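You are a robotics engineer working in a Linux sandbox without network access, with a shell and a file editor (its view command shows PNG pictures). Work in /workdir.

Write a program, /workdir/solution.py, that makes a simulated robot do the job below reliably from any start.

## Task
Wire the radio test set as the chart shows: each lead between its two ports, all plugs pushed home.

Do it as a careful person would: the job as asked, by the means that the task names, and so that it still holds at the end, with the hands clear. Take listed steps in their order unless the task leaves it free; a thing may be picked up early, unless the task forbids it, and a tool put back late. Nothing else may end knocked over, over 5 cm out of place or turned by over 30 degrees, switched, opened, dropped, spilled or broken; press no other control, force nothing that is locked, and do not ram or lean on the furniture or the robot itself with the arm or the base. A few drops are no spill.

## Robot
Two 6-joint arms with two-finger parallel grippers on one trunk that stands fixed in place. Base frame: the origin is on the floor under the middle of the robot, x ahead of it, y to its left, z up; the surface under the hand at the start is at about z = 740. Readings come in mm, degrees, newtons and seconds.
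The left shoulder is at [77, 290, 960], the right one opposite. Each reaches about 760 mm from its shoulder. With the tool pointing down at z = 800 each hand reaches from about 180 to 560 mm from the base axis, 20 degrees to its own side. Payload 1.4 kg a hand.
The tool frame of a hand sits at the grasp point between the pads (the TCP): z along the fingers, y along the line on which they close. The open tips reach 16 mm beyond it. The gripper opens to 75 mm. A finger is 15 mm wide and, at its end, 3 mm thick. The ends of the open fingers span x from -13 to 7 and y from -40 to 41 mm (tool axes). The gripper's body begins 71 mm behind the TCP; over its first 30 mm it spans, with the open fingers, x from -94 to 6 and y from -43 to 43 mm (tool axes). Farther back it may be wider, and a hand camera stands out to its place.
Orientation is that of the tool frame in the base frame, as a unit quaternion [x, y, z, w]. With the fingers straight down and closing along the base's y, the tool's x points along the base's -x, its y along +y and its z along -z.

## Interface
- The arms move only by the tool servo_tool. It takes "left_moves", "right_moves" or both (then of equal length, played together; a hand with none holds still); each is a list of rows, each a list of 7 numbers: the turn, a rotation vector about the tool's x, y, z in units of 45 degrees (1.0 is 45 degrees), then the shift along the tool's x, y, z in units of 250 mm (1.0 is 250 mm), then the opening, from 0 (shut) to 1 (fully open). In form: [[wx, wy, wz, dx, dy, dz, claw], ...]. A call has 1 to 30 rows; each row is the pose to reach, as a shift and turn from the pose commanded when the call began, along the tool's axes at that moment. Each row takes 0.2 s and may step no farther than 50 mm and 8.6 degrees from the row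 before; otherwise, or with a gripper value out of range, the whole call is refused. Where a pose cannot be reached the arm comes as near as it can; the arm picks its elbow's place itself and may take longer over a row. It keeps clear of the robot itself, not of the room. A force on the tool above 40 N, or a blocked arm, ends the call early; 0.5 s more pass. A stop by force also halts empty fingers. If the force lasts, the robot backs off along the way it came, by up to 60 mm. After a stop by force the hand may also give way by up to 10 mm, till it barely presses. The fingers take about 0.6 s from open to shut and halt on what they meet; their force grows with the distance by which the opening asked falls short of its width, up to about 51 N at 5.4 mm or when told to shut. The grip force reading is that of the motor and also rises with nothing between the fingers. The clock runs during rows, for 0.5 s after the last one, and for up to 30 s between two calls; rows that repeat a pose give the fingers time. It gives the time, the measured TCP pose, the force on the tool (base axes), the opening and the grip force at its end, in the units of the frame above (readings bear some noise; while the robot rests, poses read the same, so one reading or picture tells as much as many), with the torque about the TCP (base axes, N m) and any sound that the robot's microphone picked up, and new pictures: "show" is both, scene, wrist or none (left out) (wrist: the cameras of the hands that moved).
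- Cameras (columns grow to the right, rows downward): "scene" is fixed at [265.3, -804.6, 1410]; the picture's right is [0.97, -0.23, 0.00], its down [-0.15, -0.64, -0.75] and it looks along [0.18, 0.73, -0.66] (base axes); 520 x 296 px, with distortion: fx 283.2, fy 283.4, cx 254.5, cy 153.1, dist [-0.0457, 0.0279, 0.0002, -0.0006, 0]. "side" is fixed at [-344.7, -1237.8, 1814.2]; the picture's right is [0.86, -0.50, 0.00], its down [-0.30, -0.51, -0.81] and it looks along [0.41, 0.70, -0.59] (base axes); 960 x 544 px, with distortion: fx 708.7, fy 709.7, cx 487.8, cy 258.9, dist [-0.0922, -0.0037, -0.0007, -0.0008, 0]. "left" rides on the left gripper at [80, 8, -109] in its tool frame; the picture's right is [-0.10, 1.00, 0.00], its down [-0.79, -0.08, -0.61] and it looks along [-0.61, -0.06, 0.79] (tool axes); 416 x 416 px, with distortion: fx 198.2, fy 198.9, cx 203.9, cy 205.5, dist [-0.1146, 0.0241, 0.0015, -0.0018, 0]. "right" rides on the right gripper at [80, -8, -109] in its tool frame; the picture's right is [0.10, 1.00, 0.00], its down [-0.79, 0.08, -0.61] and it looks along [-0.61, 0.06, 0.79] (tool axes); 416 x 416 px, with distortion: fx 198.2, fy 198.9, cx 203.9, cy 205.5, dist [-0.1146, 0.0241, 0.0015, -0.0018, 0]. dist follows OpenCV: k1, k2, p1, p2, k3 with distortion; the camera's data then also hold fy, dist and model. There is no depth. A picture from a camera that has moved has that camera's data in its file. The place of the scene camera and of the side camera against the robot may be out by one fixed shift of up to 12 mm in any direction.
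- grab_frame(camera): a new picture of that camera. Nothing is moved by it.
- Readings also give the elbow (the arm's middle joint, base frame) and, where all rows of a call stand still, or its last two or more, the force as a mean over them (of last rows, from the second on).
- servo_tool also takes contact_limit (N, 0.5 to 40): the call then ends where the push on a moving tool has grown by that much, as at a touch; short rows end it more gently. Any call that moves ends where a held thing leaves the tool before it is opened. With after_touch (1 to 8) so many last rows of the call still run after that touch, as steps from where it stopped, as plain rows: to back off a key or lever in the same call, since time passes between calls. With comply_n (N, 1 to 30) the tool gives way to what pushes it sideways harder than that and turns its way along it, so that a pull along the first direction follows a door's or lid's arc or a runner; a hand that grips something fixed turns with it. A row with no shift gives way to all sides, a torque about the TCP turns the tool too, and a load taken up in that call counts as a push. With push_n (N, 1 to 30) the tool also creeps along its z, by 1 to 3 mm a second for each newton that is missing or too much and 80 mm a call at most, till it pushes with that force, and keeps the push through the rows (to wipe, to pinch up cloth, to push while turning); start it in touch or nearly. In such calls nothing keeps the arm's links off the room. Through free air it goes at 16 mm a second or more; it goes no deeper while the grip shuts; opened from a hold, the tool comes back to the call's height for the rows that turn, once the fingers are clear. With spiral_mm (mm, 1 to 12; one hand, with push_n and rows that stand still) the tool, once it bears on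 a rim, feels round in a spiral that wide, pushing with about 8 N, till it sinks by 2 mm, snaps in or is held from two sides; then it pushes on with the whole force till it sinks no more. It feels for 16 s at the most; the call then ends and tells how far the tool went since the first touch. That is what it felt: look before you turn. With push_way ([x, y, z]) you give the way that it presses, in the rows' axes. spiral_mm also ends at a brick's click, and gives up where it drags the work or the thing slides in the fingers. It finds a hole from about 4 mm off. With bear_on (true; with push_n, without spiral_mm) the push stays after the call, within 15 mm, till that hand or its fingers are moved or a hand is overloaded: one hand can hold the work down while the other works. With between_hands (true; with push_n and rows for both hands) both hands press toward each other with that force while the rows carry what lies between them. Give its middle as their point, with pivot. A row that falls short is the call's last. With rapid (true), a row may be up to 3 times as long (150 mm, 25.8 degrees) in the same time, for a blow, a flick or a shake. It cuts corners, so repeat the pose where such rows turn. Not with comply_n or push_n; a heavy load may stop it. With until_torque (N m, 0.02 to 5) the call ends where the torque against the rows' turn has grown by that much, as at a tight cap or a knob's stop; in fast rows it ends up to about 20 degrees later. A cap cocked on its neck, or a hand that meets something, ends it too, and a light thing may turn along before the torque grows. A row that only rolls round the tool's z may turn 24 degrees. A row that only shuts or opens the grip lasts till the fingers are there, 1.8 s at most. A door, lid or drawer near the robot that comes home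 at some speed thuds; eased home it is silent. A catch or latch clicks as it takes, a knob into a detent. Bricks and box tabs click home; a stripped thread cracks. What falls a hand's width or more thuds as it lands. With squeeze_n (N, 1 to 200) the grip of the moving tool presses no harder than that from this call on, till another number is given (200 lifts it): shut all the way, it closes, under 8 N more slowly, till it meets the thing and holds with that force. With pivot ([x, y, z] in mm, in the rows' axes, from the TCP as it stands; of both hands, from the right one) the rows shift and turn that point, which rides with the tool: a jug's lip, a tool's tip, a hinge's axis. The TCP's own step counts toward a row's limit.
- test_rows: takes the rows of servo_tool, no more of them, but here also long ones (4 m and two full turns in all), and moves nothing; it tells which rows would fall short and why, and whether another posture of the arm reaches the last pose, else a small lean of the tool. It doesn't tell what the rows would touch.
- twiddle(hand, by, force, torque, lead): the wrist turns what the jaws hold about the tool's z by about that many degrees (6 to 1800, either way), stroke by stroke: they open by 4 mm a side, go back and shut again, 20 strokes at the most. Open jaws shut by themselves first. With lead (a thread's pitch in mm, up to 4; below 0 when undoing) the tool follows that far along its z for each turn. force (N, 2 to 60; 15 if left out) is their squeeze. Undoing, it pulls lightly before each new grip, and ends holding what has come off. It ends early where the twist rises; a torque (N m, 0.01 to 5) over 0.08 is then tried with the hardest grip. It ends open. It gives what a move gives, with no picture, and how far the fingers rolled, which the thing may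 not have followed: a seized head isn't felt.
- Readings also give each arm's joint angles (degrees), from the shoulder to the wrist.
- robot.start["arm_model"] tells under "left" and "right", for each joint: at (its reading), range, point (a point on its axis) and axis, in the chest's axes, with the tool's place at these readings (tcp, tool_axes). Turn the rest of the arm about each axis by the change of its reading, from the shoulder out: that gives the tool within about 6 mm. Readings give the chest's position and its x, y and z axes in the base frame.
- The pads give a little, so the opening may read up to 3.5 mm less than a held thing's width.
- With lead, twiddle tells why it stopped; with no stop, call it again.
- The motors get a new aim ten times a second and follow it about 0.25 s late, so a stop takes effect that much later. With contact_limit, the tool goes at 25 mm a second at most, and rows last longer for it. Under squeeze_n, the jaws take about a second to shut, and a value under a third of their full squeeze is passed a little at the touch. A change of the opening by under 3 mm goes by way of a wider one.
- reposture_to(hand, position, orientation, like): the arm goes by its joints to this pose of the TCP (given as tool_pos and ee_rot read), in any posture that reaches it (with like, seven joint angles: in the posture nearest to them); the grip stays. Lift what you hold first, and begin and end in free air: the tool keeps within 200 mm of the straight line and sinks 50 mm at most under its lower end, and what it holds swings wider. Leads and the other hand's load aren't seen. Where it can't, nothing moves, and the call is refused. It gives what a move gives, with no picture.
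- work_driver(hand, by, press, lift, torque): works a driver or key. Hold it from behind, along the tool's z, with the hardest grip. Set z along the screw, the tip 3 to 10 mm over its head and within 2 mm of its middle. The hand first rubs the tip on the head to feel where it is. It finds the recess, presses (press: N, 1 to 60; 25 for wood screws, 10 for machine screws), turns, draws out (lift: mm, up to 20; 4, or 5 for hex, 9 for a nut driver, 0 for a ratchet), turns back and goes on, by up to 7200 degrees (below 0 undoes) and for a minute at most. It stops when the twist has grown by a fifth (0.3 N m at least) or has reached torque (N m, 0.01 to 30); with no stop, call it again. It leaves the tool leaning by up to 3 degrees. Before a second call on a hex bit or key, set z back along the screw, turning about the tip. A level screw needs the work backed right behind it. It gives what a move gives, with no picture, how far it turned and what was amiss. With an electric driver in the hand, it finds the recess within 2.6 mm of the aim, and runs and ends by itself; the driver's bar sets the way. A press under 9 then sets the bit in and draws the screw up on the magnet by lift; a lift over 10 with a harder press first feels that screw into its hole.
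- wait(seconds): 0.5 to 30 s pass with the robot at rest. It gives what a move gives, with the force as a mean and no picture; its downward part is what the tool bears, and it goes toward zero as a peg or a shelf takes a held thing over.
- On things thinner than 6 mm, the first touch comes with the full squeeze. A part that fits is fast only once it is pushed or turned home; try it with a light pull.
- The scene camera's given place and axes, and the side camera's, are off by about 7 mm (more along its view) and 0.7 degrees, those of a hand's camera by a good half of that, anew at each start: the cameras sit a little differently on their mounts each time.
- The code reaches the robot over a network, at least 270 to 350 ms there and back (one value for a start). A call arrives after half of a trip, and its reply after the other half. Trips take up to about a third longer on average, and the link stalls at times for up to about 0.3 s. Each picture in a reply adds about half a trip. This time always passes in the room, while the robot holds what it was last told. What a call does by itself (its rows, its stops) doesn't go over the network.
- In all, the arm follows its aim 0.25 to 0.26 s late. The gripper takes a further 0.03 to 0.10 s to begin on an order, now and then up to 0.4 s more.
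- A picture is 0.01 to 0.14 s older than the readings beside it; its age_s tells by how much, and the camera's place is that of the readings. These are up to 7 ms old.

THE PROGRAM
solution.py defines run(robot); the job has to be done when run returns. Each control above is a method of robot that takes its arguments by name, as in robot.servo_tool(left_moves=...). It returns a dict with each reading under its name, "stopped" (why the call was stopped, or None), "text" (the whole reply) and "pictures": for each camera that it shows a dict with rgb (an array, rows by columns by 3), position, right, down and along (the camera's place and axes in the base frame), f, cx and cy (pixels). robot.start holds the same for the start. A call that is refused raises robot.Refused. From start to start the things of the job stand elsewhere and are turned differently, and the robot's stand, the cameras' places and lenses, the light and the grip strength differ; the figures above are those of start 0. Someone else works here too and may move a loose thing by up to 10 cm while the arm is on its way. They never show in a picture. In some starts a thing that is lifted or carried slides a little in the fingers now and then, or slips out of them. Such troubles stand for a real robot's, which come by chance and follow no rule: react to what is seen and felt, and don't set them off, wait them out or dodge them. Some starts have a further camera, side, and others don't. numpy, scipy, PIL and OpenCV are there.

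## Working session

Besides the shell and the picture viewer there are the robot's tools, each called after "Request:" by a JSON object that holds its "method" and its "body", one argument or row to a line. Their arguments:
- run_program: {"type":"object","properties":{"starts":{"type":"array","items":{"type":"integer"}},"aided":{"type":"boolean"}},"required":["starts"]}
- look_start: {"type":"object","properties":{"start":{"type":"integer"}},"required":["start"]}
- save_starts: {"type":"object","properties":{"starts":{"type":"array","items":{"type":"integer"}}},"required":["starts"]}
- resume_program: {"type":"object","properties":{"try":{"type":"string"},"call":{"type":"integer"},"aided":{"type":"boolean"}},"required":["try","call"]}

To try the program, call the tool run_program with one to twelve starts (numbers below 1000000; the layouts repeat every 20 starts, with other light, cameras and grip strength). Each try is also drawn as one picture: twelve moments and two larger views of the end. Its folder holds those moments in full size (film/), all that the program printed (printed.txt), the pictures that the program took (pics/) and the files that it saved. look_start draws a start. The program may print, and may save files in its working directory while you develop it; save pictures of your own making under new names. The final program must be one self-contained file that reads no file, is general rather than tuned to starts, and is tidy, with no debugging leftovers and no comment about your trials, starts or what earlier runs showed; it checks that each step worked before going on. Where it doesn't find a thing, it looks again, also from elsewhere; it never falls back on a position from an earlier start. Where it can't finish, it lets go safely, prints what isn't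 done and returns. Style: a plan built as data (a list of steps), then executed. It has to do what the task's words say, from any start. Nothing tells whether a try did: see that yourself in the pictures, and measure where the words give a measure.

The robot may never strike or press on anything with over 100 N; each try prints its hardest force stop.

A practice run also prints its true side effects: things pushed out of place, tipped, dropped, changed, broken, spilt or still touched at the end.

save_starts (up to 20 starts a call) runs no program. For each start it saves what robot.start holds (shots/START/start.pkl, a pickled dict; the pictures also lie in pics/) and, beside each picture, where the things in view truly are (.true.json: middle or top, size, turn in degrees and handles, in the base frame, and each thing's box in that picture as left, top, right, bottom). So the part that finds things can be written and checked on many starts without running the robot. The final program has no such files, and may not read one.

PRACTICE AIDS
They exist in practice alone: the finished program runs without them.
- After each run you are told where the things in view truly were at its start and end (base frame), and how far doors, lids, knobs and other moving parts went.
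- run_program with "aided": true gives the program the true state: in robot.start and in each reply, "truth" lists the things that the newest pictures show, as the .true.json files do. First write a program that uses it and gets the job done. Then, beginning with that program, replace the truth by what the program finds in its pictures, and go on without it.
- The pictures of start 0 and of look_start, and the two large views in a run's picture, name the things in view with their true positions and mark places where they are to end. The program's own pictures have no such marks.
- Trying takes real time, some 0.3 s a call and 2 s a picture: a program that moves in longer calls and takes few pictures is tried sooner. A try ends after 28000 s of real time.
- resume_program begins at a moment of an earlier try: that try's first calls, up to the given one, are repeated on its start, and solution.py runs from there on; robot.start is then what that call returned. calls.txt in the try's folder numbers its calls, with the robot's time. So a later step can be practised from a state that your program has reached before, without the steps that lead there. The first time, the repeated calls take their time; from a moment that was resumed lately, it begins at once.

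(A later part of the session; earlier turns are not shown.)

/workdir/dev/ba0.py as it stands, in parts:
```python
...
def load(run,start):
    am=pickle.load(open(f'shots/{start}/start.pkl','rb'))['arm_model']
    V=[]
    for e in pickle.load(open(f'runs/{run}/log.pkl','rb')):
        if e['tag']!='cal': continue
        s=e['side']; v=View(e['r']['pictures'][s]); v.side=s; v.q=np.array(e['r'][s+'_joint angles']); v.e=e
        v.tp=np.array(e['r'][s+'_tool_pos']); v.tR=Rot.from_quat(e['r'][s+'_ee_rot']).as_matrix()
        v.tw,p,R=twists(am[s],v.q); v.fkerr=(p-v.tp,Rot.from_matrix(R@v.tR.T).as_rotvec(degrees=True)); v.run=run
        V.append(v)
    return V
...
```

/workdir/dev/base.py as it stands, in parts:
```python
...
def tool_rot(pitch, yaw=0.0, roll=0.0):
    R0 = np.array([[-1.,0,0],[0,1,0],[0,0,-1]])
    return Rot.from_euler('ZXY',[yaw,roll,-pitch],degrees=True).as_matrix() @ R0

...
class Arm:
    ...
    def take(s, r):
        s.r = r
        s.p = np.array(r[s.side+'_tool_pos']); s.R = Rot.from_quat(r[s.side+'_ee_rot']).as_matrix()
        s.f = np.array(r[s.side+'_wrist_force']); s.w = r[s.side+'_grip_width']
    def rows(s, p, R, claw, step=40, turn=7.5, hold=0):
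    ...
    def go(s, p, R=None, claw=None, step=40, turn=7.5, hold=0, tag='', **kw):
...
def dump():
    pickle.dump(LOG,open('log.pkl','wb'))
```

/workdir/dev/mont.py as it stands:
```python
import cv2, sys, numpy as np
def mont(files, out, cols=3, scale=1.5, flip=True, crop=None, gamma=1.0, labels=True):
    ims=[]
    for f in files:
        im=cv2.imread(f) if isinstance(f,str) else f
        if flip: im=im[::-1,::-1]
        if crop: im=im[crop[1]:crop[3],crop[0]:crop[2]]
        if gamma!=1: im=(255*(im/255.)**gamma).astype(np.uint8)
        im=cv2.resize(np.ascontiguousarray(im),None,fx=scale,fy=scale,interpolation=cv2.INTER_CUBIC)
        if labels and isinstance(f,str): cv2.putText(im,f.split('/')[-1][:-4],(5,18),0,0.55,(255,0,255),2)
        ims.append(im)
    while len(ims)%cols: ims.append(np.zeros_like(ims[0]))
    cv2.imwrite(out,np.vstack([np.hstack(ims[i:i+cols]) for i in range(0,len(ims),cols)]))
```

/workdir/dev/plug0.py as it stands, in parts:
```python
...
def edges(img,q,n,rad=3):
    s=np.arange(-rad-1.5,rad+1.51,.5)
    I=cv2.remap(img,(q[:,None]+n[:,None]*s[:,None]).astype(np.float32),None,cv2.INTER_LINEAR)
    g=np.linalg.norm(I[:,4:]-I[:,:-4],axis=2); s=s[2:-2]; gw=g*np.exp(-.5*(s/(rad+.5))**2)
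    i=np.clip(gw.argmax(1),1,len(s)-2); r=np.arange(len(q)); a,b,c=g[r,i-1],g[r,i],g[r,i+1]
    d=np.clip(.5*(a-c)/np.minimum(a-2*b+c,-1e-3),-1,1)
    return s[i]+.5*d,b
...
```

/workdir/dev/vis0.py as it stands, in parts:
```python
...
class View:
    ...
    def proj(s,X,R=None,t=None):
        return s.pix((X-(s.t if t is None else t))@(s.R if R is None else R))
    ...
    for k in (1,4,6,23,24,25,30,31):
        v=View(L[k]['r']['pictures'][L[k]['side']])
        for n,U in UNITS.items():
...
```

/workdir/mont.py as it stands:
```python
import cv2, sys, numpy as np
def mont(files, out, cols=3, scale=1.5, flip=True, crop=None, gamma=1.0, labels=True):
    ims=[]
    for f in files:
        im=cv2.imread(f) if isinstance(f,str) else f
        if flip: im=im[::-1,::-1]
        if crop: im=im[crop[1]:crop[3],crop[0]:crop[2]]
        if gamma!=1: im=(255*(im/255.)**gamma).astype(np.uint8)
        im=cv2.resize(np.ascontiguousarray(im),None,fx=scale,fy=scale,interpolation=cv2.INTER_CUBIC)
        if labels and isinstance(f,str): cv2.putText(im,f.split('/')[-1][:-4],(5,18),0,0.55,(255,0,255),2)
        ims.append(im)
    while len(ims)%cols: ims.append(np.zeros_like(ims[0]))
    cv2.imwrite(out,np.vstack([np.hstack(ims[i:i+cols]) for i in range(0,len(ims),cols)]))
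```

View /workdir/v/a.png

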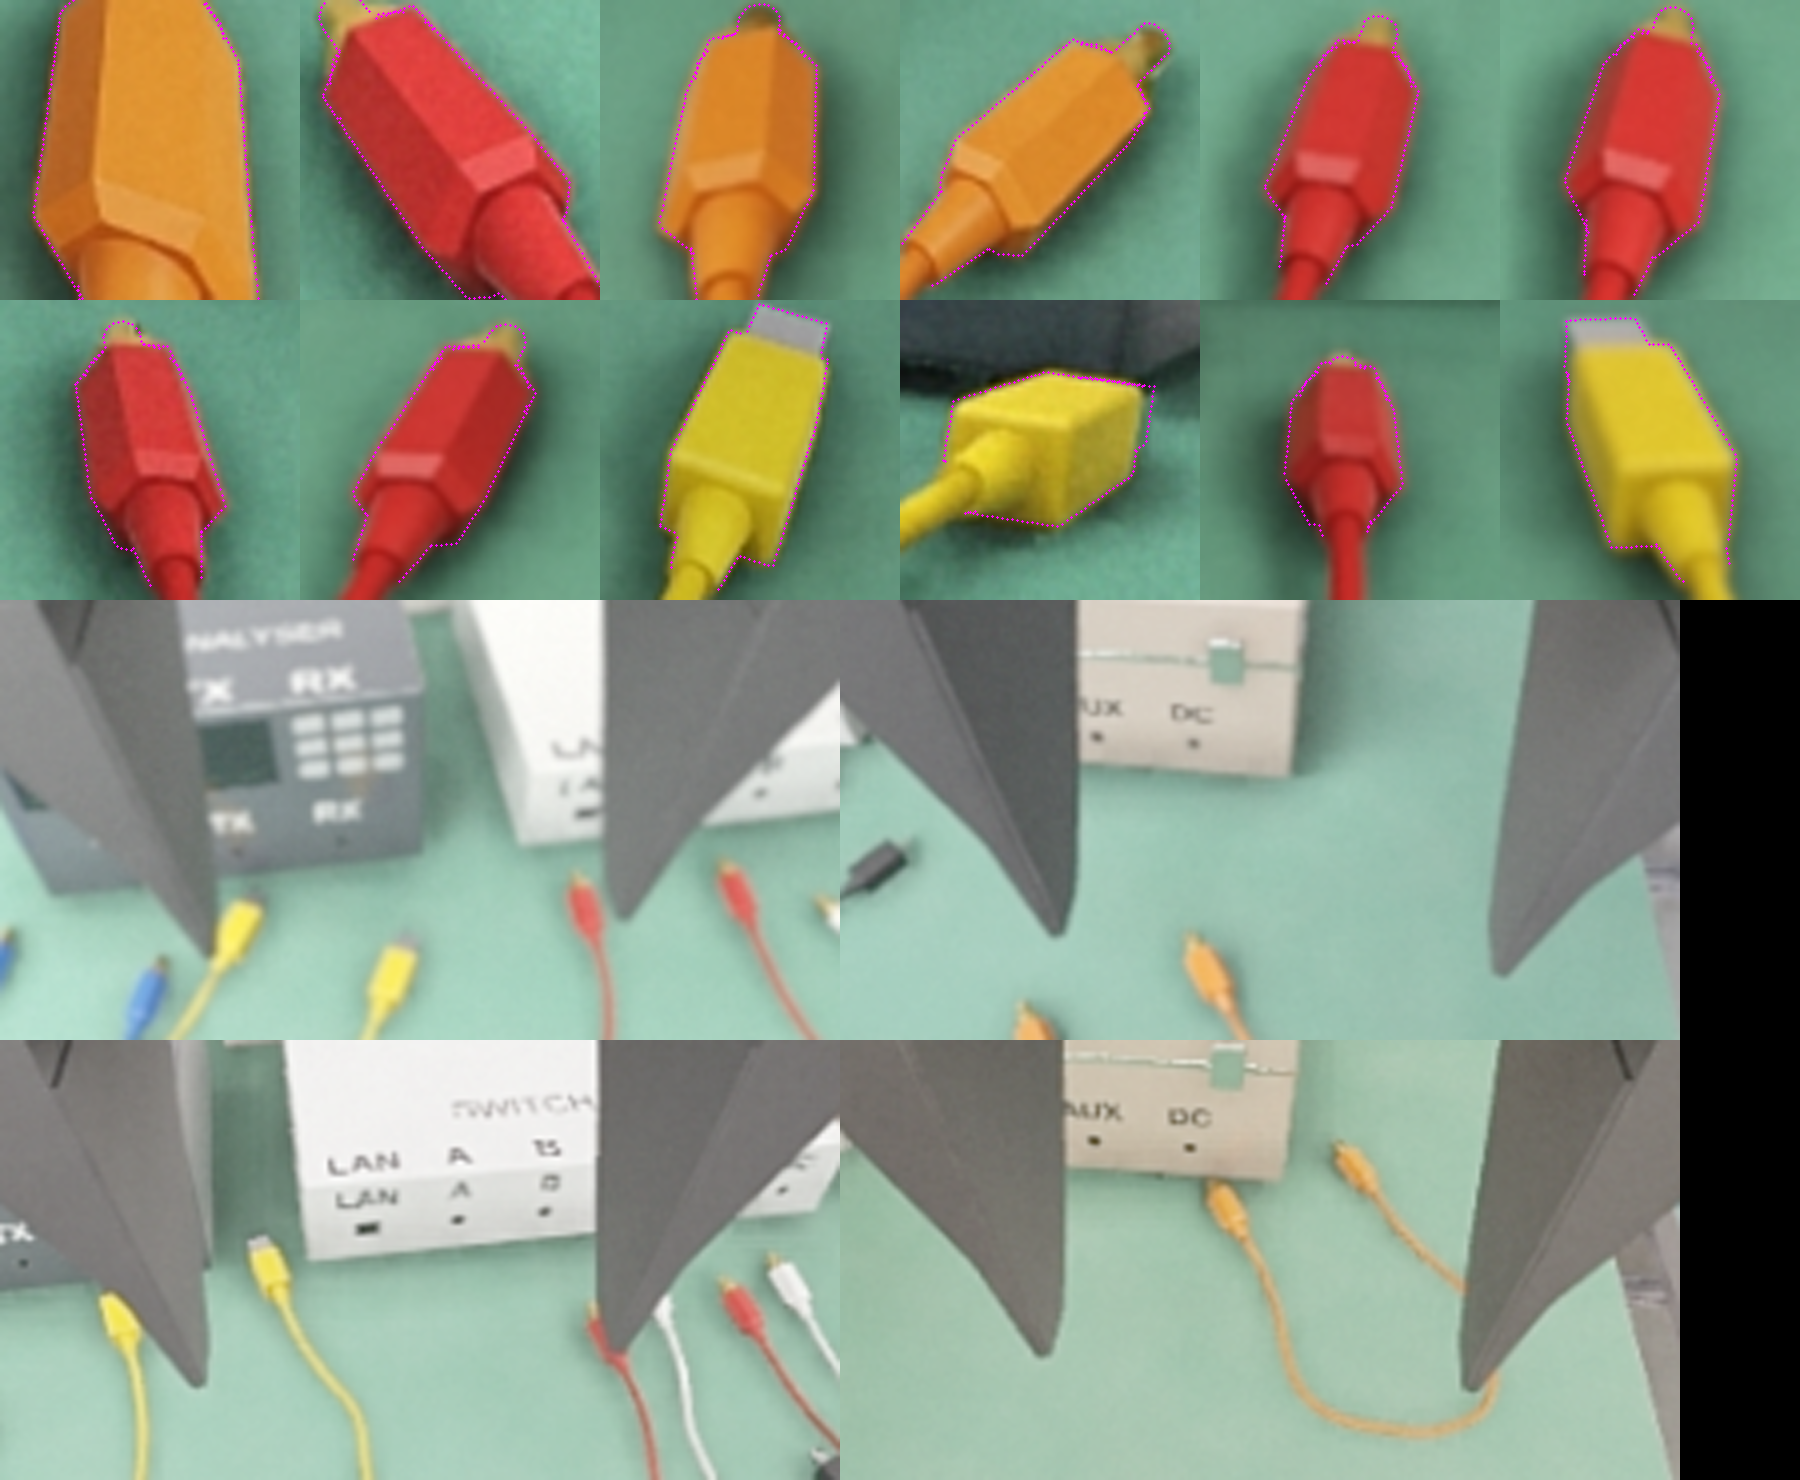

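```bash
cd /workdir; cat > dev/fing.py <<'EOF'
import sys; sys.path.insert(0,'dev')
from plug0 import *
from mont import mont
# contour of one finger as a polyline: inner far, leading corner, trailing inner, trailing outer, outer far
def contour(d,w,s):
    xa,xb,t,sl,so,zb=d
    P=np.array([[xb-sl*30,0,zb-30],[xb,0,zb],[xa,0,16],[xa,t,16],[xa,t+so*14,2]])
    P[:,1]=s*(P[:,1]+w/2); return P
def pts(d,w):
    out=[]
    for s in (1,-1):
        P=contour(d,w,s)
        for i,n in enumerate((14,7,3,14)):
            for a in (np.arange(n)+.5)/n: out.append((P[i]*(1-a)+P[i+1]*a,P[i+1]-P[i]))
    return np.array([o[0] for o in out]),np.array([o[1] for o in out])
V=[]
for st in range(20):
    d=pickle.load(open(f'shots/{st}/start.pkl','rb'))
    for s in ('left','right'):
        v=View(d['pictures'][s]); tR=Rot.from_quat(d[s+'_ee_rot']).as_matrix(); tp=np.array(d[s+'_tool_pos'])
        v.R0,v.t0=tR.T@v.R0,tR.T@(v.t0-tp); v.R,v.t=v.R0,v.t0; v.w=d[s+'_grip_width']; v.side=s; V.append(v)
print(np.array([v.t0 for v in V[:6]]),V[0].R0,V[1].R0)
D=np.array([6,-7,2.5,.9,.25,16.])
def pose(v,e): return Rot.from_rotvec(e[3:]*.007).as_matrix()@v.R0,v.t0+v.R0@(e[:3]*[3,3,7])
def geom(v,D,e):
    X,T=pts(D,v.w); q=v.proj(X,*pose(v,e)); t=v.proj(X+T*.01,*pose(v,e))-q; n=np.c_[t[:,1],-t[:,0]]; n/=np.linalg.norm(n,axis=1)[:,None]
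    h=len(q)//2
    for sl in (slice(0,h),slice(h,None)): n[sl]*=np.sign(((q[sl]-q[sl].mean(0))*n[sl]).sum())
    return q,n
E=np.zeros((len(V),6))
for i,v in enumerate(V):
    g=np.log(v.gray+20); best=-1
    for dz in np.arange(-3,3.1,.3):
        q,n=geom(v,D,np.r_[0,0,dz,0,0,0]); sh=np.stack(np.meshgrid(*[np.arange(-14,15.)]*2),-1).reshape(-1,1,2)
        f=lambda k:cv2.remap(g,(q+k*n+sh).astype(np.float32),None,cv2.INTER_LINEAR)
        sc=np.clip(f(2)-f(-2),-.2,.5).mean(1)
        if sc.max()>best: best=sc.max(); E[i,:3]=[*(-sh[sc.argmax(),0]*(147-7*dz)/198/3),dz]
for it in range(5):
    obs=[]
    for v,e in zip(V,E):
        q,n=geom(v,D,e); d,g=edges(v.rgb.astype(np.float32),q,n,2); obs.append((q+n*d[:,None],n,np.minimum(g/80,1)))
    def r1(v,D,e,o): return np.r_[((v.proj(pts(D,v.w)[0],*pose(v,e))-o[0])*o[1]).sum(1)*o[2]/.4,e]
    def f(x): return np.concatenate([r1(v,np.r_[x[:5],16],x[5:].reshape(-1,6)[i],obs[i]) for i,v in enumerate(V)])
    m=len(r1(V[0],D,E[0],obs[0])); sp=np.zeros((m*len(V),5+6*len(V))); sp[:,:5]=1
    for i in range(len(V)): sp[i*m:(i+1)*m,5+6*i:11+6*i]=1
    r=least_squares(f,np.r_[D[:5],E.ravel()],loss='soft_l1',jac_sparsity=sp,max_nfev=15); D=np.r_[r.x[:5],16]; E=r.x[5:].reshape(-1,6)
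    print(D,np.median(np.abs(r.fun))*.4,(E[:,:3]*[3,3,7]).mean(0),(E[:,:3]*[3,3,7]).std(0),(E[:,3:]*.4).std(0))
print((E[:,:3]*[3,3,7]).T); print([pose(V[i],E[i])[1]-V[i].t0 for i in (0,1,4,5)])
tiles=[]
for i in (0,1,14,15,32,33):
    v=V[i]; im=cv2.resize((255*(v.rgb[155:245,130:290,::-1]/255.)**.6).astype(np.uint8),None,fx=4,fy=4,interpolation=cv2.INTER_CUBIC)
    for p in geom(v,D,E[i])[0]: cv2.circle(im,tuple(np.round((p-[130,155]+.5)*4-.5).astype(int).tolist()),1,(255,0,255),-1)
    tiles.append(im)
mont(tiles,'v/a.png',cols=3,scale=1)
EOF
time python3 dev/fing.py
```

```text
[[  79.48    7.82 -109.1 ]
 [  80.8    -7.51 -109.81]
 [  81.47    8.24 -109.21]
 [  78.41   -8.53 -109.25]
 [  79.13    7.7  -109.22]
 [  80.87   -7.62 -109.62]] [[-0.1  -0.79 -0.61]
 [ 1.   -0.08 -0.06]
 [ 0.   -0.61  0.79]] [[ 0.1  -0.79 -0.61]
 [ 1.    0.08  0.06]
 [-0.   -0.61  0.79]]
[ 5.91 -6.37  2.66  0.71  0.18 16.  ] 0.11871954828925413 [ 0.02 -0.08 -0.27] [3.52 2.26 6.68] [0.39 0.33 0.33]
[ 5.96 -6.06  2.69  0.75  0.18 16.  ] 0.10346918242114973 [-0.23 -0.34 -0.31] [4.29 3.57 6.61] [0.77 0.85 0.46]
[ 5.98 -6.02  2.68  0.75  0.18 16.  ] 0.09916313651773352 [-0.22 -0.36 -0.32] [4.22 3.54 6.6 ] [0.73 0.83 0.49]
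[ 5.98 -6.01  2.68  0.75  0.18 16.  ] 0.10024014053329858 [-0.22 -0.35 -0.33] [4.21 3.5  6.59] [0.71 0.83 0.5 ]
[ 5.99 -6.01  2.68  0.75  0.18 16.  ] 0.101523199208425 [-0.23 -0.35 -0.33] [4.21 3.47 6.59] [0.7  0.82 0.52]
[[  0.58 -17.27   0.86  -0.06  -3.59   0.95  -0.53   0.77  -1.92   4.16   1.26   4.9    5.09   0.84   1.01   5.74  -0.12  -1.32   0.06  -0.05   0.77  -1.34  -7.17   0.43   2.49  -4.31  -1.69   0.99
    2.7   -1.65   2.69   2.75   0.16   1.54  -0.49 -12.18   1.66   4.65  -0.58  -1.84]
 [  0.74 -18.18  -0.2   -3.19   0.76   1.2    0.9    1.     0.74  -2.09   1.52   1.64   6.01  -0.86   1.21   2.26   0.53   0.1   -0.38   3.06  -1.13   0.47  -0.42  -1.52   0.84  -1.03   3.64  -1.44
    0.33  -0.96   2.59   0.64  -1.23  -0.39  -2.28   0.64   0.04  -2.03  -1.41  -5.91]
 [ 12.04  -3.7   12.17  -9.57  -3.73  -7.4    3.87   1.82   1.72  10.06  -2.27   0.07   0.39  -1.84  -2.39   8.7    3.19   0.25  -4.09   5.55 -10.87  -9.11  -2.05   0.56   1.06  -3.04   0.97  -7.58
  -10.86   7.96   2.56   1.7   -1.1    3.29   3.44 -20.29  -1.83   5.72  -5.07   6.54]]
[array([-7.96, -0.2 ,  9.07]), array([ 14.87, -18.81,   8.21]), array([ 2.03, -3.4 , -3.42]), array([ 3.66,  0.6 , -6.59])]
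real	0m19.944s
user	0m19.872s
sys	0m0.156s
```

View /workdir/v/a.png

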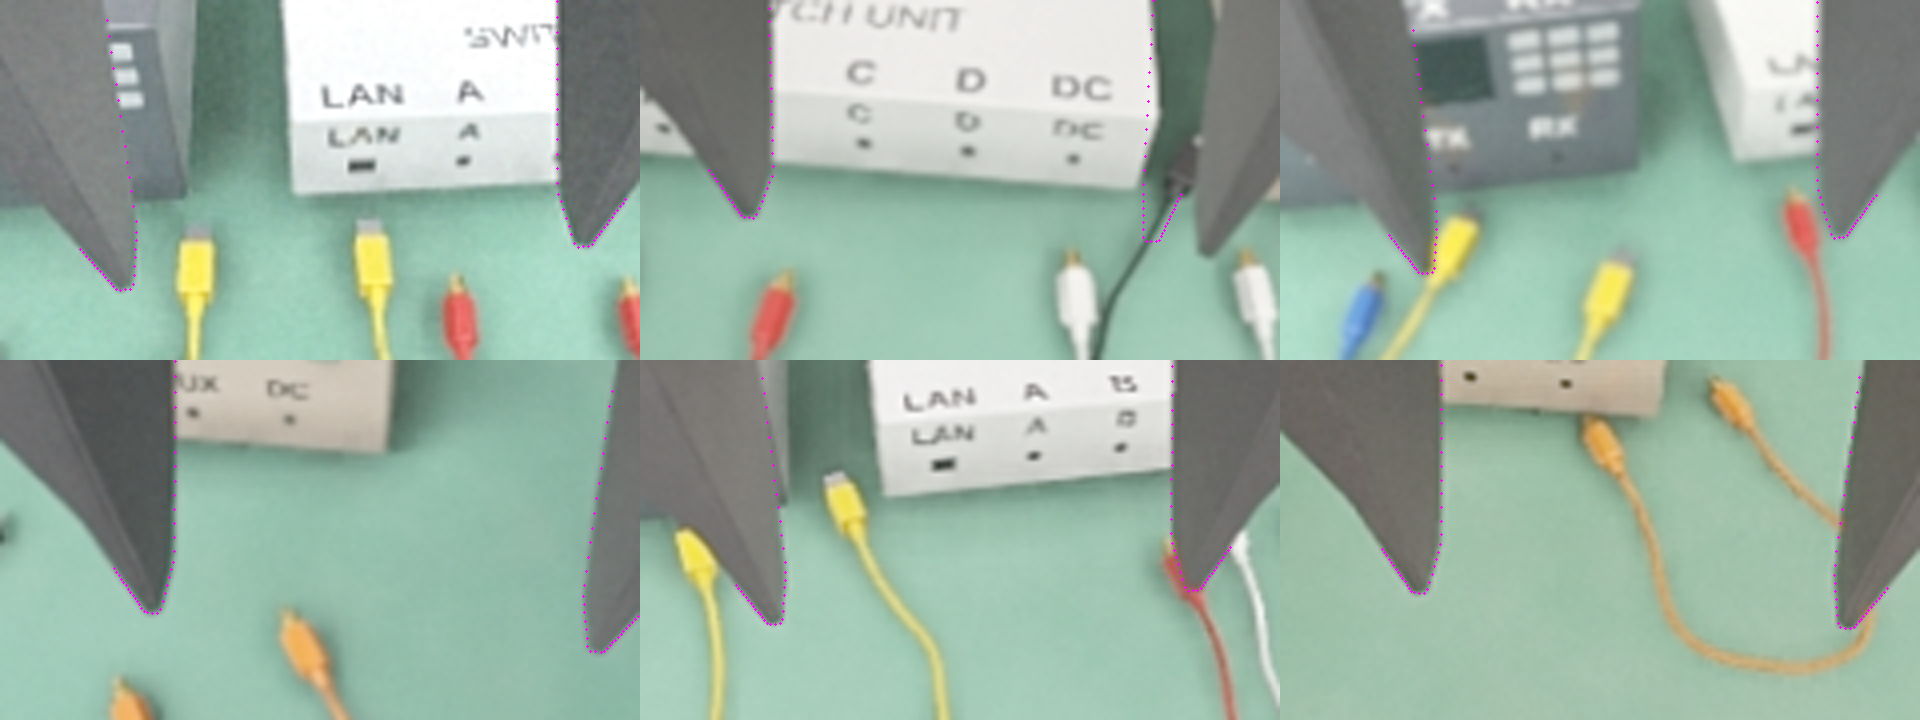

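```bash
cd /workdir; cat > dev/e3.py <<'EOF'
def run(robot):
    L,Rr = Arm(robot,'left'),Arm(robot,'right')
    Rr.go([300,-420,980],tool_rot(0),tag='park')
    for p in ([400,250,800],[420,20,800]):
        p=np.array(p,float)
        L.go(p+[-30,0,40],tool_rot(45),claw=.3,tag='a')
        L.go(p,tag='b')
        for i in range(2): L.go(p,hold=5,tag='hold')
        for ax in range(3):
            e=np.eye(3)[ax]
            for k in (2,4,6,8,6,4,2,0,-2,-4,-6,-8,0):
                L.go(p+e*k,tag=f'step{ax}')
        for amp in (8,):
            for rep in range(2):
                rows=[]
                for i,a in enumerate([1,-.85,.7,-.55,.4,-.28,.16,0,0]):
                    rows.append([0,0,0,a*amp/250*.7,a*amp/250*.7,a*amp/250*.3,.3])
                r=robot.servo_tool(left_moves=rows); L.go(L.cp,tag='dither')
                L.go(p+[10,10,10],tag='away'); L.go(p,tag='back')
    L.go([400,330,775],tag='over',hold=2)
    for lim in (4,):
        r=L.go([400,330,740],tag='touch',contact_limit=lim); print(r['text'])
        for i in range(2):
            r=robot.servo_tool(left_moves=[[0,0,0,0,0,0,.3]]*3); print(r['left_tool_pos'],r['left_mean force'])
        for i in range(6):
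            d=L.R.T@[0,0,-2.]/250
            r=robot.servo_tool(left_moves=[[0,0,0,*d,.3]]*3); print('down',r['left_tool_pos'],r['left_mean force'],r['stopped'],r['left_joint angles'])
        for i in range(12):
            d=L.R.T@[0,0,2.]/250
            r=robot.servo_tool(left_moves=[[0,0,0,*d,.3]]*3); print('up',r['left_tool_pos'],r['left_mean force'],r['stopped'],r['left_joint angles'])
    dump()
EOF
cat dev/base.py dev/e3.py > solution.py
```

```text
(no output)
```

Request:
{"method": "run_program", "body": {
  "starts": [0],
  "aided": true
}}

```text
start 0: the program ran to its end; ended at 160 s after 125 calls; force stops 0; side effects: none; picture: runs/004_start0/film.png
truly, at the start (base frame, mm): yellow lead middle [325.0, 143.0, 743.0]; yellow plug middle [438.0, 184.0, 747.0], turned -91.0 degrees; yellow plug middle [436.0, 98.0, 747.0], turned -91.0 degrees; red lead middle [289.0, 27.0, 743.0]; red plug middle [402.0, 60.0, 747.0], turned -96.0 degrees; red plug middle [394.0, -26.0, 747.0], turned -96.0 degrees; blue lead middle [265.0, 261.0, 743.0]; blue plug middle [381.0, 282.0, 747.0], turned -101.0 degrees; blue plug middle [364.0, 197.0, 747.0], turned -101.0 degrees; orange lead middle [299.0, -471.0, 743.0]; orange plug middle [369.0, -376.0, 747.0], turned -58.0 degrees; orange plug middle [415.0, -450.0, 747.0], turned -58.0 degrees; white lead middle [312.0, -217.0, 743.0]; white plug middle [417.0, -164.0, 747.0], turned -85.0 degrees; white plug middle [425.0, -250.0, 747.0], turned -85.0 degrees; black lead middle [374.0, -224.0, 744.0]
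truly, at the end (base frame, mm): yellow lead middle [325.0, 143.0, 743.0]; yellow plug middle [438.0, 184.0, 747.0], turned -91.0 degrees; yellow plug middle [436.0, 98.0, 747.0], turned -91.0 degrees; red lead middle [289.0, 27.0, 743.0]; red plug middle [402.0, 60.0, 747.0], turned -96.0 degrees; red plug middle [394.0, -26.0, 747.0], turned -96.0 degrees; blue lead middle [265.0, 261.0, 743.0]; blue plug middle [381.0, 282.0, 747.0], turned -101.0 degrees; blue plug middle [364.0, 197.0, 747.0], turned -101.0 degrees; orange lead middle [299.0, -471.0, 743.0]; orange plug middle [369.0, -376.0, 747.0], turned -58.0 degrees; orange plug middle [415.0, -450.0, 747.0], turned -58.0 degrees; white lead middle [312.0, -217.0, 743.0]; white plug middle [417.0, -164.0, 747.0], turned -85.0 degrees; white plug middle [425.0, -250.0, 747.0], turned -85.0 degrees; black lead middle [374.0, -224.0, 744.0]
, 0.003, 0.379]
left_wrist_force: [0.7, 0.3, 2.7]
left_ft_torque: [0.03, 0.04, 0.01]
left_grip_width: 22.6
left_grip_force: 0.0
left_joint angles: [-6.6, 29.0, 0.0, 152.1, -45.5, 86.0, -4.1]
left_elbow: [206.9, 317.0, 1191.1]
right_tool_pos: [299.7, -419.3, 980.7]
right_ee_rot: [0.003, 1.0, 0.0, 0.003]
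right_wrist_force: [-0.9, 0.8, -0.2]
right_ft_torque: [0.04, -0.01, -0.03]
right_grip_width: 75.0
right_grip_force: 0.0
right_joint angles: [-22.9, 7.5, 0.0, 96.4, 75.9, 89.9, -22.6]
right_elbow: [110.0, -320.8, 1222.1]
left joints allow a turn about the tool's z of: [120.0, -130.0]
chest position: [0.0, -0.2, 960.0]
chest axes: [[1.0, 0.0, 0.0], [0.0, 1.0, 0.0], [0.0, 0.0, 1.0]]
[400.5, 330.5, 743.8] [0.21, 0.05, 1.6]
[400.4, 330.5, 743.8] [0.12, 0.26, 1.31]
down [400.2, 330.5, 741.9] [-1.47, -0.09, 3.56] None [-6.6, 29.5, 0.0, 152.1, -46.5, 86.0, -4.1]
down [400.3, 330.7, 741.7] [-3.03, -0.18, 6.38] None [-6.6, 29.7, 0.0, 152.2, -47.0, 86.0, -4.1]
down [400.3, 330.9, 741.4] [-6.14, -0.26, 10.47] None [-6.6, 30.0, 0.0, 152.5, -47.9, 86.0, -4.2]
down [400.3, 330.8, 741.1] [-10.28, -1.14, 15.31] None [-6.6, 30.3, 0.0, 152.6, -48.5, 86.0, -4.2]
down [400.1, 331.6, 740.8] [-12.19, -1.89, 17.8] None [-6.7, 30.6, 0.0, 152.9, -49.6, 86.0, -4.2]
down [400.1, 331.6, 740.5] [-14.66, -1.8, 21.18] None [-6.7, 31.0, 0.0, 153.3, -50.8, 85.9, -4.2]
up [400.1, 331.5, 740.5] [-13.63, -1.92, 18.93] None [-6.7, 31.0, 0.0, 153.3, -50.8, 85.9, -4.2]
up [400.1, 331.5, 740.6] [-12.6, -1.64, 16.89] None [-6.7, 31.0, 0.0, 153.3, -50.9, 85.9, -4.2]
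up [400.1, 331.4, 740.7] [-10.67, -1.48, 13.17] None [-6.7, 31.0, 0.0, 153.3, -50.8, 85.9, -4.2]
up [400.1, 330.9, 740.6] [-7.4, -1.02, 7.79] None [-6.7, 30.9, 0.0, 153.3, -50.7, 85.9, -4.2]
up [400.1, 331.4, 740.9] [-5.86, -1.22, 5.5] None [-6.8, 30.6, 0.0, 153.0, -49.7, 85.9, -4.3]
up [400.1, 331.6, 741.2] [-3.71, -1.08, 2.89] None [-6.8, 30.3, 0.0, 152.8, -48.9, 85.8, -4.3]
up [400.1, 331.1, 741.5] [-0.98, -0.37, -0.94] None [-6.7, 30.0, 0.0, 152.6, -48.1, 85.8, -4.3]
up [399.7, 331.3, 741.7] [-0.34, -0.29, -1.74] None [-6.8, 29.8, 0.0, 152.5, -47.5, 85.8, -4.3]
up [397.7, 331.1, 742.3] [0.23, -0.43, -2.33] None [-6.8, 29.1, 0.0, 152.5, -46.2, 85.8, -4.3]
up [397.5, 331.1, 744.1] [-0.28, 0.03, -2.04] None [-6.8, 28.5, 0.0, 152.5, -45.4, 85.8, -4.4]
up [397.2, 330.9, 745.3] [0.35, -0.33, -2.44] None [-6.8, 28.0, 0.0, 152.5, -44.8, 85.8, -4.4]
up [397.5, 331.1, 747.8] [0.14, -0.34, -1.96] None [-6.8, 27.3, 0.0, 152.5, -44.2, 85.8, -4.4]
```

```bash
cd /workdir; sed -e 's/ left t=[0-9.]* / /; s/\[45\. *-*0\. *0\.\]//; s/ w [0-9.]* q.*stop None//' runs/004_start0/printed.txt | cut -c1-150
```

```text
park right t=2.4 cmd [ 300. -420.  980.] [-0. -0.  0.] err [-4.2  4.6 -0.7] [-0.2 -1.7  0.2] f [-2.8  1.2 -0.3]
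a cmd [370. 250. 840.]  err [-12.4   1.1  -6.5] [-3.9  0.8  0.1] f [ 0.4 -0.3  1.3]
b cmd [400. 250. 800.]  err [-15.4   2.9  -8.6] [-3.2  0.5  0.6] f [-0.7  0.1  0.2]
hold cmd [400. 250. 800.]  err [-7.8  1.6 -3.5] [-1.2  0.3  0.2] f [-2.1 -1.3  0.5]
hold cmd [400. 250. 800.]  err [-7.5  1.7 -3.4] [-1.2  0.3  0.2] f [-1.2 -0.9  1. ]
step0 cmd [402. 250. 800.]  err [-6.8  1.2 -2. ] [-0.9  0.3  0.1] f [-1.7 -0.3  1.7]
step0 cmd [404. 250. 800.]  err [-6.4  1.9 -1.8] [-0.8  0.3  0.1] f [-2.4  0.   0.9]
step0 cmd [406. 250. 800.]  err [-6.6  1.3 -1.9] [-0.7  0.3  0.1] f [-2.  -0.3  0.8]
step0 cmd [408. 250. 800.]  err [-5.4  0.9 -0.6] [-0.3  0.4  0.1] f [-2.  -0.1  1.7]
step0 cmd [406. 250. 800.]  err [-3.   0.8 -0.4] [-0.3  0.4  0.1] f [-0.9  0.9  0.4]
step0 cmd [404. 250. 800.]  err [-1.   0.8 -0.4] [-0.3  0.4  0.1] f [-1.1 -1.7  0.8]
step0 cmd [402. 250. 800.]  err [ 0.9  0.5 -0.4] [-0.3  0.3  0. ] f [0.7 0.  0.4]
step0 cmd [400. 250. 800.]  err [ 1.   0.7 -1.7] [-0.6  0.3  0.1] f [ 1.3 -0.1 -0.7]
step0 cmd [398. 250. 800.]  err [-1.1  1.4 -4.1] [-1.1  0.2  0.2] f [ 2.3 -0.8 -1.4]
step0 cmd [396. 250. 800.]  err [-0.4  1.3 -5. ] [-1.3  0.2  0.3] f [ 2.5 -0.4 -0.6]
step0 cmd [394. 250. 800.]  err [-1.9  1.9 -5.7] [-1.5  0.1  0.3] f [ 2.3 -0.1 -0.5]
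step0 cmd [392. 250. 800.]  err [-1.2  2.  -5.2] [-1.3  0.1  0.3] f [ 1.6  0.1 -1.2]
step0 cmd [400. 250. 800.]  err [-8.   1.9 -4.4] [-1.2  0.2  0.2] f [-2.6  0.3  0.1]
step1 cmd [400. 252. 800.]  err [-7.   0.8 -3.8] [-1.1  0.3  0.2] f [-1.4 -0.4  0.7]
step1 cmd [400. 254. 800.]  err [-6.8  0.8 -3.7] [-1.1  0.4  0.2] f [-2.  -0.2 -0.3]
step1 cmd [400. 256. 800.]  err [-6.4  1.  -3.8] [-1.2  0.3  0.1] f [-0.1 -0.6 -0.1]
step1 cmd [400. 258. 800.]  err [-5.8  0.4 -3.9] [-1.2  0.3  0.1] f [-1.4 -1.  -0.8]
step1 cmd [400. 256. 800.]  err [-5.8  2.1 -3.8] [-1.2  0.3  0.1] f [-0.9  0.3  0. ]
step1 cmd [400. 254. 800.]  err [-6.1  2.7 -3.6] [-1.2  0.   0.1] f [-0.1  1.  -0.3]
step1 cmd [400. 252. 800.]  err [-6.2  2.5 -3.5] [-1.1 -0.3  0.1] f [-1.   1.2 -0.7]
step1 cmd [400. 250. 800.]  err [-6.3  2.7 -3.5] [-1.1 -0.6  0.1] f [-1.3  0.5 -0.1]
step1 cmd [400. 248. 800.]  err [-6.4  2.9 -3.3] [-1.1 -0.6  0.1] f [-1.3  0.8  1.5]
step1 cmd [400. 246. 800.]  err [-6.4  1.7 -2.9] [-1.1 -0.7  0. ] f [-1.9  1.4  0.9]
step1 cmd [400. 244. 800.]  err [-5.8  2.1 -2.3] [-0.8 -0.7  0. ] f [-2.1  0.8  1. ]
step1 cmd [400. 242. 800.]  err [-5.6  1.9 -2. ] [-0.7 -0.7  0. ] f [-1.4  1.1 -0.3]
step1 cmd [400. 250. 800.]  err [-4.5 -0.1 -2.2] [-0.7  0.3  0.1] f [-1.4 -0.3  0.9]
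step2 cmd [400. 250. 802.]  err [-4.4  0.  -4.1] [-0.7  0.3  0.1] f [ 0.2 -0.8 -1.1]
step2 cmd [400. 250. 804.]  err [-4.7  0.2 -6.3] [-0.8  0.3  0.1] f [-1.5 -0.5 -1.8]
step2 cmd [400. 250. 806.]  err [-5.4  0.1 -7.4] [-0.8  0.3  0.1] f [ 0.1  0.3 -1.9]
step2 cmd [400. 250. 808.]  err [-5.3  0.3 -7.4] [-0.9  0.3  0.1] f [-1.7 -0.2 -1.6]
step2 cmd [400. 250. 806.]  err [-5.3  0.3 -5.4] [-0.9  0.3  0.1] f [-0.5 -0.2 -0.7]
step2 cmd [400. 250. 804.]  err [-5.2  0.3 -3.3] [-0.9  0.3  0.1] f [-1.2 -1.  -0.4]
step2 cmd [400. 250. 802.]  err [-4.8  0.3 -1.2] [-0.8  0.3  0.1] f [-1.4  0.   0.5]
step2 cmd [400. 250. 800.]  err [-4.7  0.1 -0.5] [-0.8  0.3  0.1] f [-1.1 -0.2  0.9]
step2 cmd [400. 250. 798.]  err [-3.3 -0.2  0.2] [-0.7  0.3  0. ] f [-1.6  0.3  2. ]
step2 cmd [400. 250. 796.]  err [-2.3 -0.3  1.3] [-0.5  0.3  0. ] f [ 0.1 -0.6  1.1]
step2 cmd [400. 250. 794.]  err [-1.5 -0.4  2.6] [-0.3  0.3  0. ] f [0.3 0.4 1.1]
step2 cmd [400. 250. 792.]  err [-0.2 -0.3  3.2] [-0.1  0.3  0. ] f [-0.4 -0.7  1.9]
step2 cmd [400. 250. 800.]  err [-1.4  0.1 -4. ] [-0.3  0.3  0. ] f [ 0.2 -0.3 -2.3]
dither cmd [400. 250. 800.]  err [-2.4  2.1 -4.2] [-0.6  0.3  0.1] f [ 0.8 -0.1 -1.9]
away cmd [410. 260. 810.]  err [-3.3  0.7 -5. ] [-0.1  0.9  0. ] f [ 0.   0.  -2.4]
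back cmd [400. 250. 800.]  err [0.  0.  1.8] [-0.5 -0.8 -0.1] f [0.5 0.7 0.9]
dither cmd [400. 250. 800.]  err [-0.2 -0.1 -0.2] [ 0.  -0.3 -0.1] f [-0.4  0.5 -0.1]
away cmd [410. 260. 810.]  err [-3.   1.1 -5.5] [-0.2  0.9  0. ] f [ 0.4  0.1 -1.7]
back cmd [400. 250. 800.]  err [1.  0.3 2.2] [-0.6 -0.8 -0.1] f [0.5 0.1 0.7]
a cmd [390.  20. 840.]  err [ 3.1 -9.7  5.2] [ 0.9 -1.8 -2. ] f [-1.3  1.1  0.7]
b cmd [420.  20. 800.]  err [-7.7  9.5 -3. ] [-1.2  0.9  1.4] f [-2.3  2.2  0.7]
hold cmd [420.  20. 800.]  err [-4.   5.2  0. ] [-0.4  0.6  0.6] f [-1.8  1.2  0.5]
hold cmd [420.  20. 800.]  err [-3.8  5.1  0.1] [-0.3  0.7  0.6] f [-2.4  1.9  0.8]
step0 cmd [422.  20. 800.]  err [-4.5  4.2  1.1] [-0.2  0.6  0.5] f [-2.7  2.6  0.3]
step0 cmd [424.  20. 800.]  err [-5.2  4.8  1.5] [-0.2  0.5  0.5] f [-3.3  1.5  1.7]
step0 cmd [426.  20. 800.]  err [-4.9  3.8  2.6] [-0.1  0.5  0.4] f [-2.9  1.7  0.3]
step0 cmd [428.  20. 800.]  err [-4.   3.1  2.1] [-0.1  0.6  0.2] f [-2.7  1.9  0.7]
step0 cmd [426.  20. 800.]  err [-2.1  2.8  2.1] [-0.1  0.5  0.3] f [-2.3  1.8  1.3]
step0 cmd [424.  20. 800.]  err [-0.7  1.9  2.3] [0.  0.3 0.2] f [-1.   0.1  0.6]
step0 cmd [422.  20. 800.]  err [1.  1.6 2.3] [0.  0.3 0.2] f [ 0.1 -1.   0.7]
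step0 cmd [420.  20. 800.]  err [2.6 1.2 2.4] [0.  0.2 0.3] f [ 0.2 -0.1  0.1]
step0 cmd [418.  20. 800.]  err [4.3 1.  2.4] [0.  0.2 0.3] f [ 1.5 -1.  -0.2]
step0 cmd [416.  20. 800.]  err [3.2 0.7 0.8] [-0.2 -0.1  0.4] f [ 1.2 -0.8 -1.2]
step0 cmd [414.  20. 800.]  err [ 2.7  0.6 -0.9] [-0.3 -0.2  0.4] f [ 1.2 -1.5 -0.3]
step0 cmd [412.  20. 800.]  err [ 1.9  0.9 -2.4] [-0.6 -0.3  0.6] f [ 3.  -1.9 -0.6]
step0 cmd [420.  20. 800.]  err [-4.7  2.3 -2.7] [-0.7  0.1  0.6] f [-0.9  1.9  0.1]
step1 cmd [420.  22. 800.]  err [-3.6  1.7 -2.5] [-0.7  0.2  0.5] f [0.3 0.2 0.2]
step1 cmd [420.  24. 800.]  err [-1.5  1.1 -1.9] [-0.5  0.4  0.4] f [ 0.6 -0.5 -0.8]
step1 cmd [420.  26. 800.]  err [-0.9  0.  -2.6] [-0.4  0.3  0.5] f [ 1.1 -1.9 -0.4]
step1 cmd [420.  28. 800.]  err [-0.7 -0.7 -2.9] [-0.4  0.5  0.5] f [ 0.9 -2.8 -0.6]
step1 cmd [420.  26. 800.]  err [-0.8  1.6 -3.2] [-0.4  0.5  0.5] f [ 1.4 -0.5 -0.1]
step1 cmd [420.  24. 800.]  err [-1.1  3.2 -3.2] [-0.4  0.4  0.6] f [ 0.  -1.4 -0.3]
step1 cmd [420.  22. 800.]  err [-1.9  4.3 -3.2] [-0.4  0.2  0.5] f [-1.5  0.1  0.2]
step1 cmd [420.  20. 800.]  err [-2.2  5.8 -3.2] [-0.4  0.1  0.6] f [-1.1  2.3 -0.5]
step1 cmd [420.  18. 800.]  err [-0.7  6.1 -1.7] [-0.2  0.1  0.3] f [-0.6  1.6 -0.1]
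step1 cmd [420.  16. 800.]  err [0.9 2.6 1.9] [ 0.3 -0.2 -0.2] f [-1.7  2.2  0.6]
step1 cmd [420.  14. 800.]  err [0.2 2.4 2.7] [ 0.3 -0.1 -0.3] f [-0.8  3.2  0.9]
step1 cmd [420.  12. 800.]  err [1.3 2.3 4.3] [ 0.4 -0.2 -0.5] f [-1.9  2.3  0.3]
step1 cmd [420.  20. 800.]  err [ 2.  -3.6  3.9] [ 0.3  0.1 -0.4] f [ 0.6 -1.4  0.1]
step2 cmd [420.  20. 802.]  err [ 2.1 -2.9  1.7] [ 0.3  0.1 -0.3] f [ 1.1 -1.1 -0.6]
step2 cmd [420.  20. 804.]  err [ 1.8 -3.  -0.3] [ 0.3  0.1 -0.4] f [ 1.  -0.3 -0.2]
step2 cmd [420.  20. 806.]  err [ 2.  -2.8 -2.3] [ 0.3  0.1 -0.3] f [ 1.4 -1.3 -0.1]
step2 cmd [420.  20. 808.]  err [ 0.9 -1.9 -5. ] [ 0.1  0.1 -0.1] f [ 0.6 -1.7 -0.6]
step2 cmd [420.  20. 806.]  err [ 0.8 -1.8 -3.1] [ 0.   0.1 -0.1] f [ 0.1 -1.4 -0.3]
step2 cmd [420.  20. 804.]  err [ 0.9 -1.6 -1.1] [ 0.   0.1 -0. ] f [ 1.1  0.6 -0.4]
step2 cmd [420.  20. 802.]  err [ 0.8 -1.6  0.8] [ 0.   0.1 -0. ] f [ 0.3 -0.4 -0.8]
step2 cmd [420.  20. 800.]  err [ 0.9 -1.4  2.7] [ 0.   0.1 -0. ] f [-0.1 -1.3  1.1]
step2 cmd [420.  20. 798.]  err [ 1.6 -2.1  5.2] [ 0.2  0.1 -0.3] f [ 0.4 -0.5  0.1]
step2 cmd [420.  20. 796.]  err [ 1.9 -2.7  7.4] [ 0.3  0.1 -0.4] f [ 0.2 -1.1  1.3]
step2 cmd [420.  20. 794.]  err [ 3.1 -3.7  9.8] [ 0.6  0.1 -0.7] f [-0.3 -0.2  1.6]
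step2 cmd [420.  20. 792.]  err [ 2.7 -3.5  9.7] [ 0.6  0.1 -0.7] f [ 0.  -0.7  1.2]
step2 cmd [420.  20. 800.]  err [ 2.9 -3.4  1.9] [ 0.6  0.1 -0.7] f [ 0.4 -0.5 -0.6]
dither cmd [420.  20. 800.]  err [-1.7  1.  -2.6] [-0.2  0.2  0.2] f [-1.2  1.4 -1.1]
away cmd [430.  30. 810.]  err [ -3.2   4.  -12.2] [-0.6  1.   0.8] f [ 0.5 -0.6 -1.9]
back cmd [420.  20. 800.]  err [-1.7  2.2 -1.7] [-0.6 -0.6  0.4] f [-0.3 -0.5  0.7]
dither cmd [420.  20. 800.]  err [-1.2  0.9 -1.1] [-0.4 -0.4  0. ] f [ 0.   1.3 -0.2]
away cmd [430.  30. 810.]  err [ -1.9   3.8 -11.2] [-0.5  0.9  0.6] f [ 1.3 -0.3 -2.2]
back cmd [420.  20. 800.]  err [-1.9  0.  -0.9] [-0.5 -0.8  0.1] f [-0.5 -0.6  0.1]
over cmd [400. 330. 775.]  err [-2.9  0.6 -1.4] [-1.1  1.1 -0.1] f [ 1.4  0.4 -1.2]
touch cmd [400. 330. 740.]  err [-0.9  0.4  2.7] [-0.4  0.8  0.1] f [0.7 0.3 2.7]
clock: 130.4
left_tool_pos: [399.1, 330.4, 742.7]
left_ee_rot: [-0.006, 0.925, 0.003, 0.379]
left_wrist_force: [0.7, 0.3, 2.7]
left_ft_torque: [0.03, 0.04, 0.01]
left_grip_width: 22.6
left_grip_force: 0.0
left_joint angles: [-6.6, 29.0, 0.0, 152.1, -45.5, 86.0, -4.1]
left_elbow: [206.9, 317.0, 1191.1]
right_tool_pos: [299.7, -419.3, 980.7]
right_ee_rot: [0.003, 1.0, 0.0, 0.003]
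right_wrist_force: [-0.9, 0.8, -0.2]
right_ft_torque: [0.04, -0.01, -0.03]
right_grip_width: 75.0
right_grip_force: 0.0
right_joint angles: [-22.9, 7.5, 0.0, 96.4, 75.9, 89.9, -22.6]
right_elbow: [110.0, -320.8, 1222.1]
left joints allow a turn about the tool's z of: [120.0, -130.0]
chest position: [0.0, -0.2, 960.0]
chest axes: [[1.0, 0.0, 0.0], [0.0, 1.0, 0.0], [0.0, 0.0, 1.0]]
[400.5, 330.5, 743.8] [0.21, 0.05, 1.6]
[400.4, 330.5, 743.8] [0.12, 0.26, 1.31]
down [400.2, 330.5, 741.9] [-1.47, -0.09, 3.56] None [-6.6, 29.5, 0.0, 152.1, -46.5, 86.0, -4.1]
down [400.3, 330.7, 741.7] [-3.03, -0.18, 6.38] None [-6.6, 29.7, 0.0, 152.2, -47.0, 86.0, -4.1]
down [400.3, 330.9, 741.4] [-6.14, -0.26, 10.47] None [-6.6, 30.0, 0.0, 152.5, -47.9, 86.0, -4.2]
down [400.3, 330.8, 741.1] [-10.28, -1.14, 15.31] None [-6.6, 30.3, 0.0, 152.6, -48.5, 86.0, -4.2]
down [400.1, 331.6, 740.8] [-12.19, -1.89, 17.8] None [-6.7, 30.6, 0.0, 152.9, -49.6, 86.0, -4.2]
down [400.1, 331.6, 740.5] [-14.66, -1.8, 21.18] None [-6.7, 31.0, 0.0, 153.3, -50.8, 85.9, -4.2]
up [400.1, 331.5, 740.5] [-13.63, -1.92, 18.93] None [-6.7, 31.0, 0.0, 153.3, -50.8, 85.9, -4.2]
up [400.1, 331.5, 740.6] [-12.6, -1.64, 16.89] None [-6.7, 31.0, 0.0, 153.3, -50.9, 85.9, -4.2]
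up [400.1, 331.4, 740.7] [-10.67, -1.48, 13.17] None [-6.7, 31.0, 0.0, 153.3, -50.8, 85.9, -4.2]
up [400.1, 330.9, 740.6] [-7.4, -1.02, 7.79] None [-6.7, 30.9, 0.0, 153.3, -50.7, 85.9, -4.2]
up [400.1, 331.4, 740.9] [-5.86, -1.22, 5.5] None [-6.8, 30.6, 0.0, 153.0, -49.7, 85.9, -4.3]
up [400.1, 331.6, 741.2] [-3.71, -1.08, 2.89] None [-6.8, 30.3, 0.0, 152.8, -48.9, 85.8, -4.3]
up [400.1, 331.1, 741.5] [-0.98, -0.37, -0.94] None [-6.7, 30.0, 0.0, 152.6, -48.1, 85.8, -4.3]
up [399.7, 331.3, 741.7] [-0.34, -0.29, -1.74] None [-6.8, 29.8, 0.0, 152.5, -47.5, 85.8, -4.3]
up [397.7, 331.1, 742.3] [0.23, -0.43, -2.33] None [-6.8, 29.1, 0.0, 152.5, -46.2, 85.8, -4.3]
up [397.5, 331.1, 744.1] [-0.28, 0.03, -2.04] None [-6.8, 28.5, 0.0, 152.5, -45.4, 85.8, -4.4]
up [397.2, 330.9, 745.3] [0.35, -0.33, -2.44] None [-6.8, 28.0, 0.0, 152.5, -44.8, 85.8, -4.4]
up [397.5, 331.1, 747.8] [0.14, -0.34, -1.96] None [-6.8, 27.3, 0.0, 152.5, -44.2, 85.8, -4.4]
```

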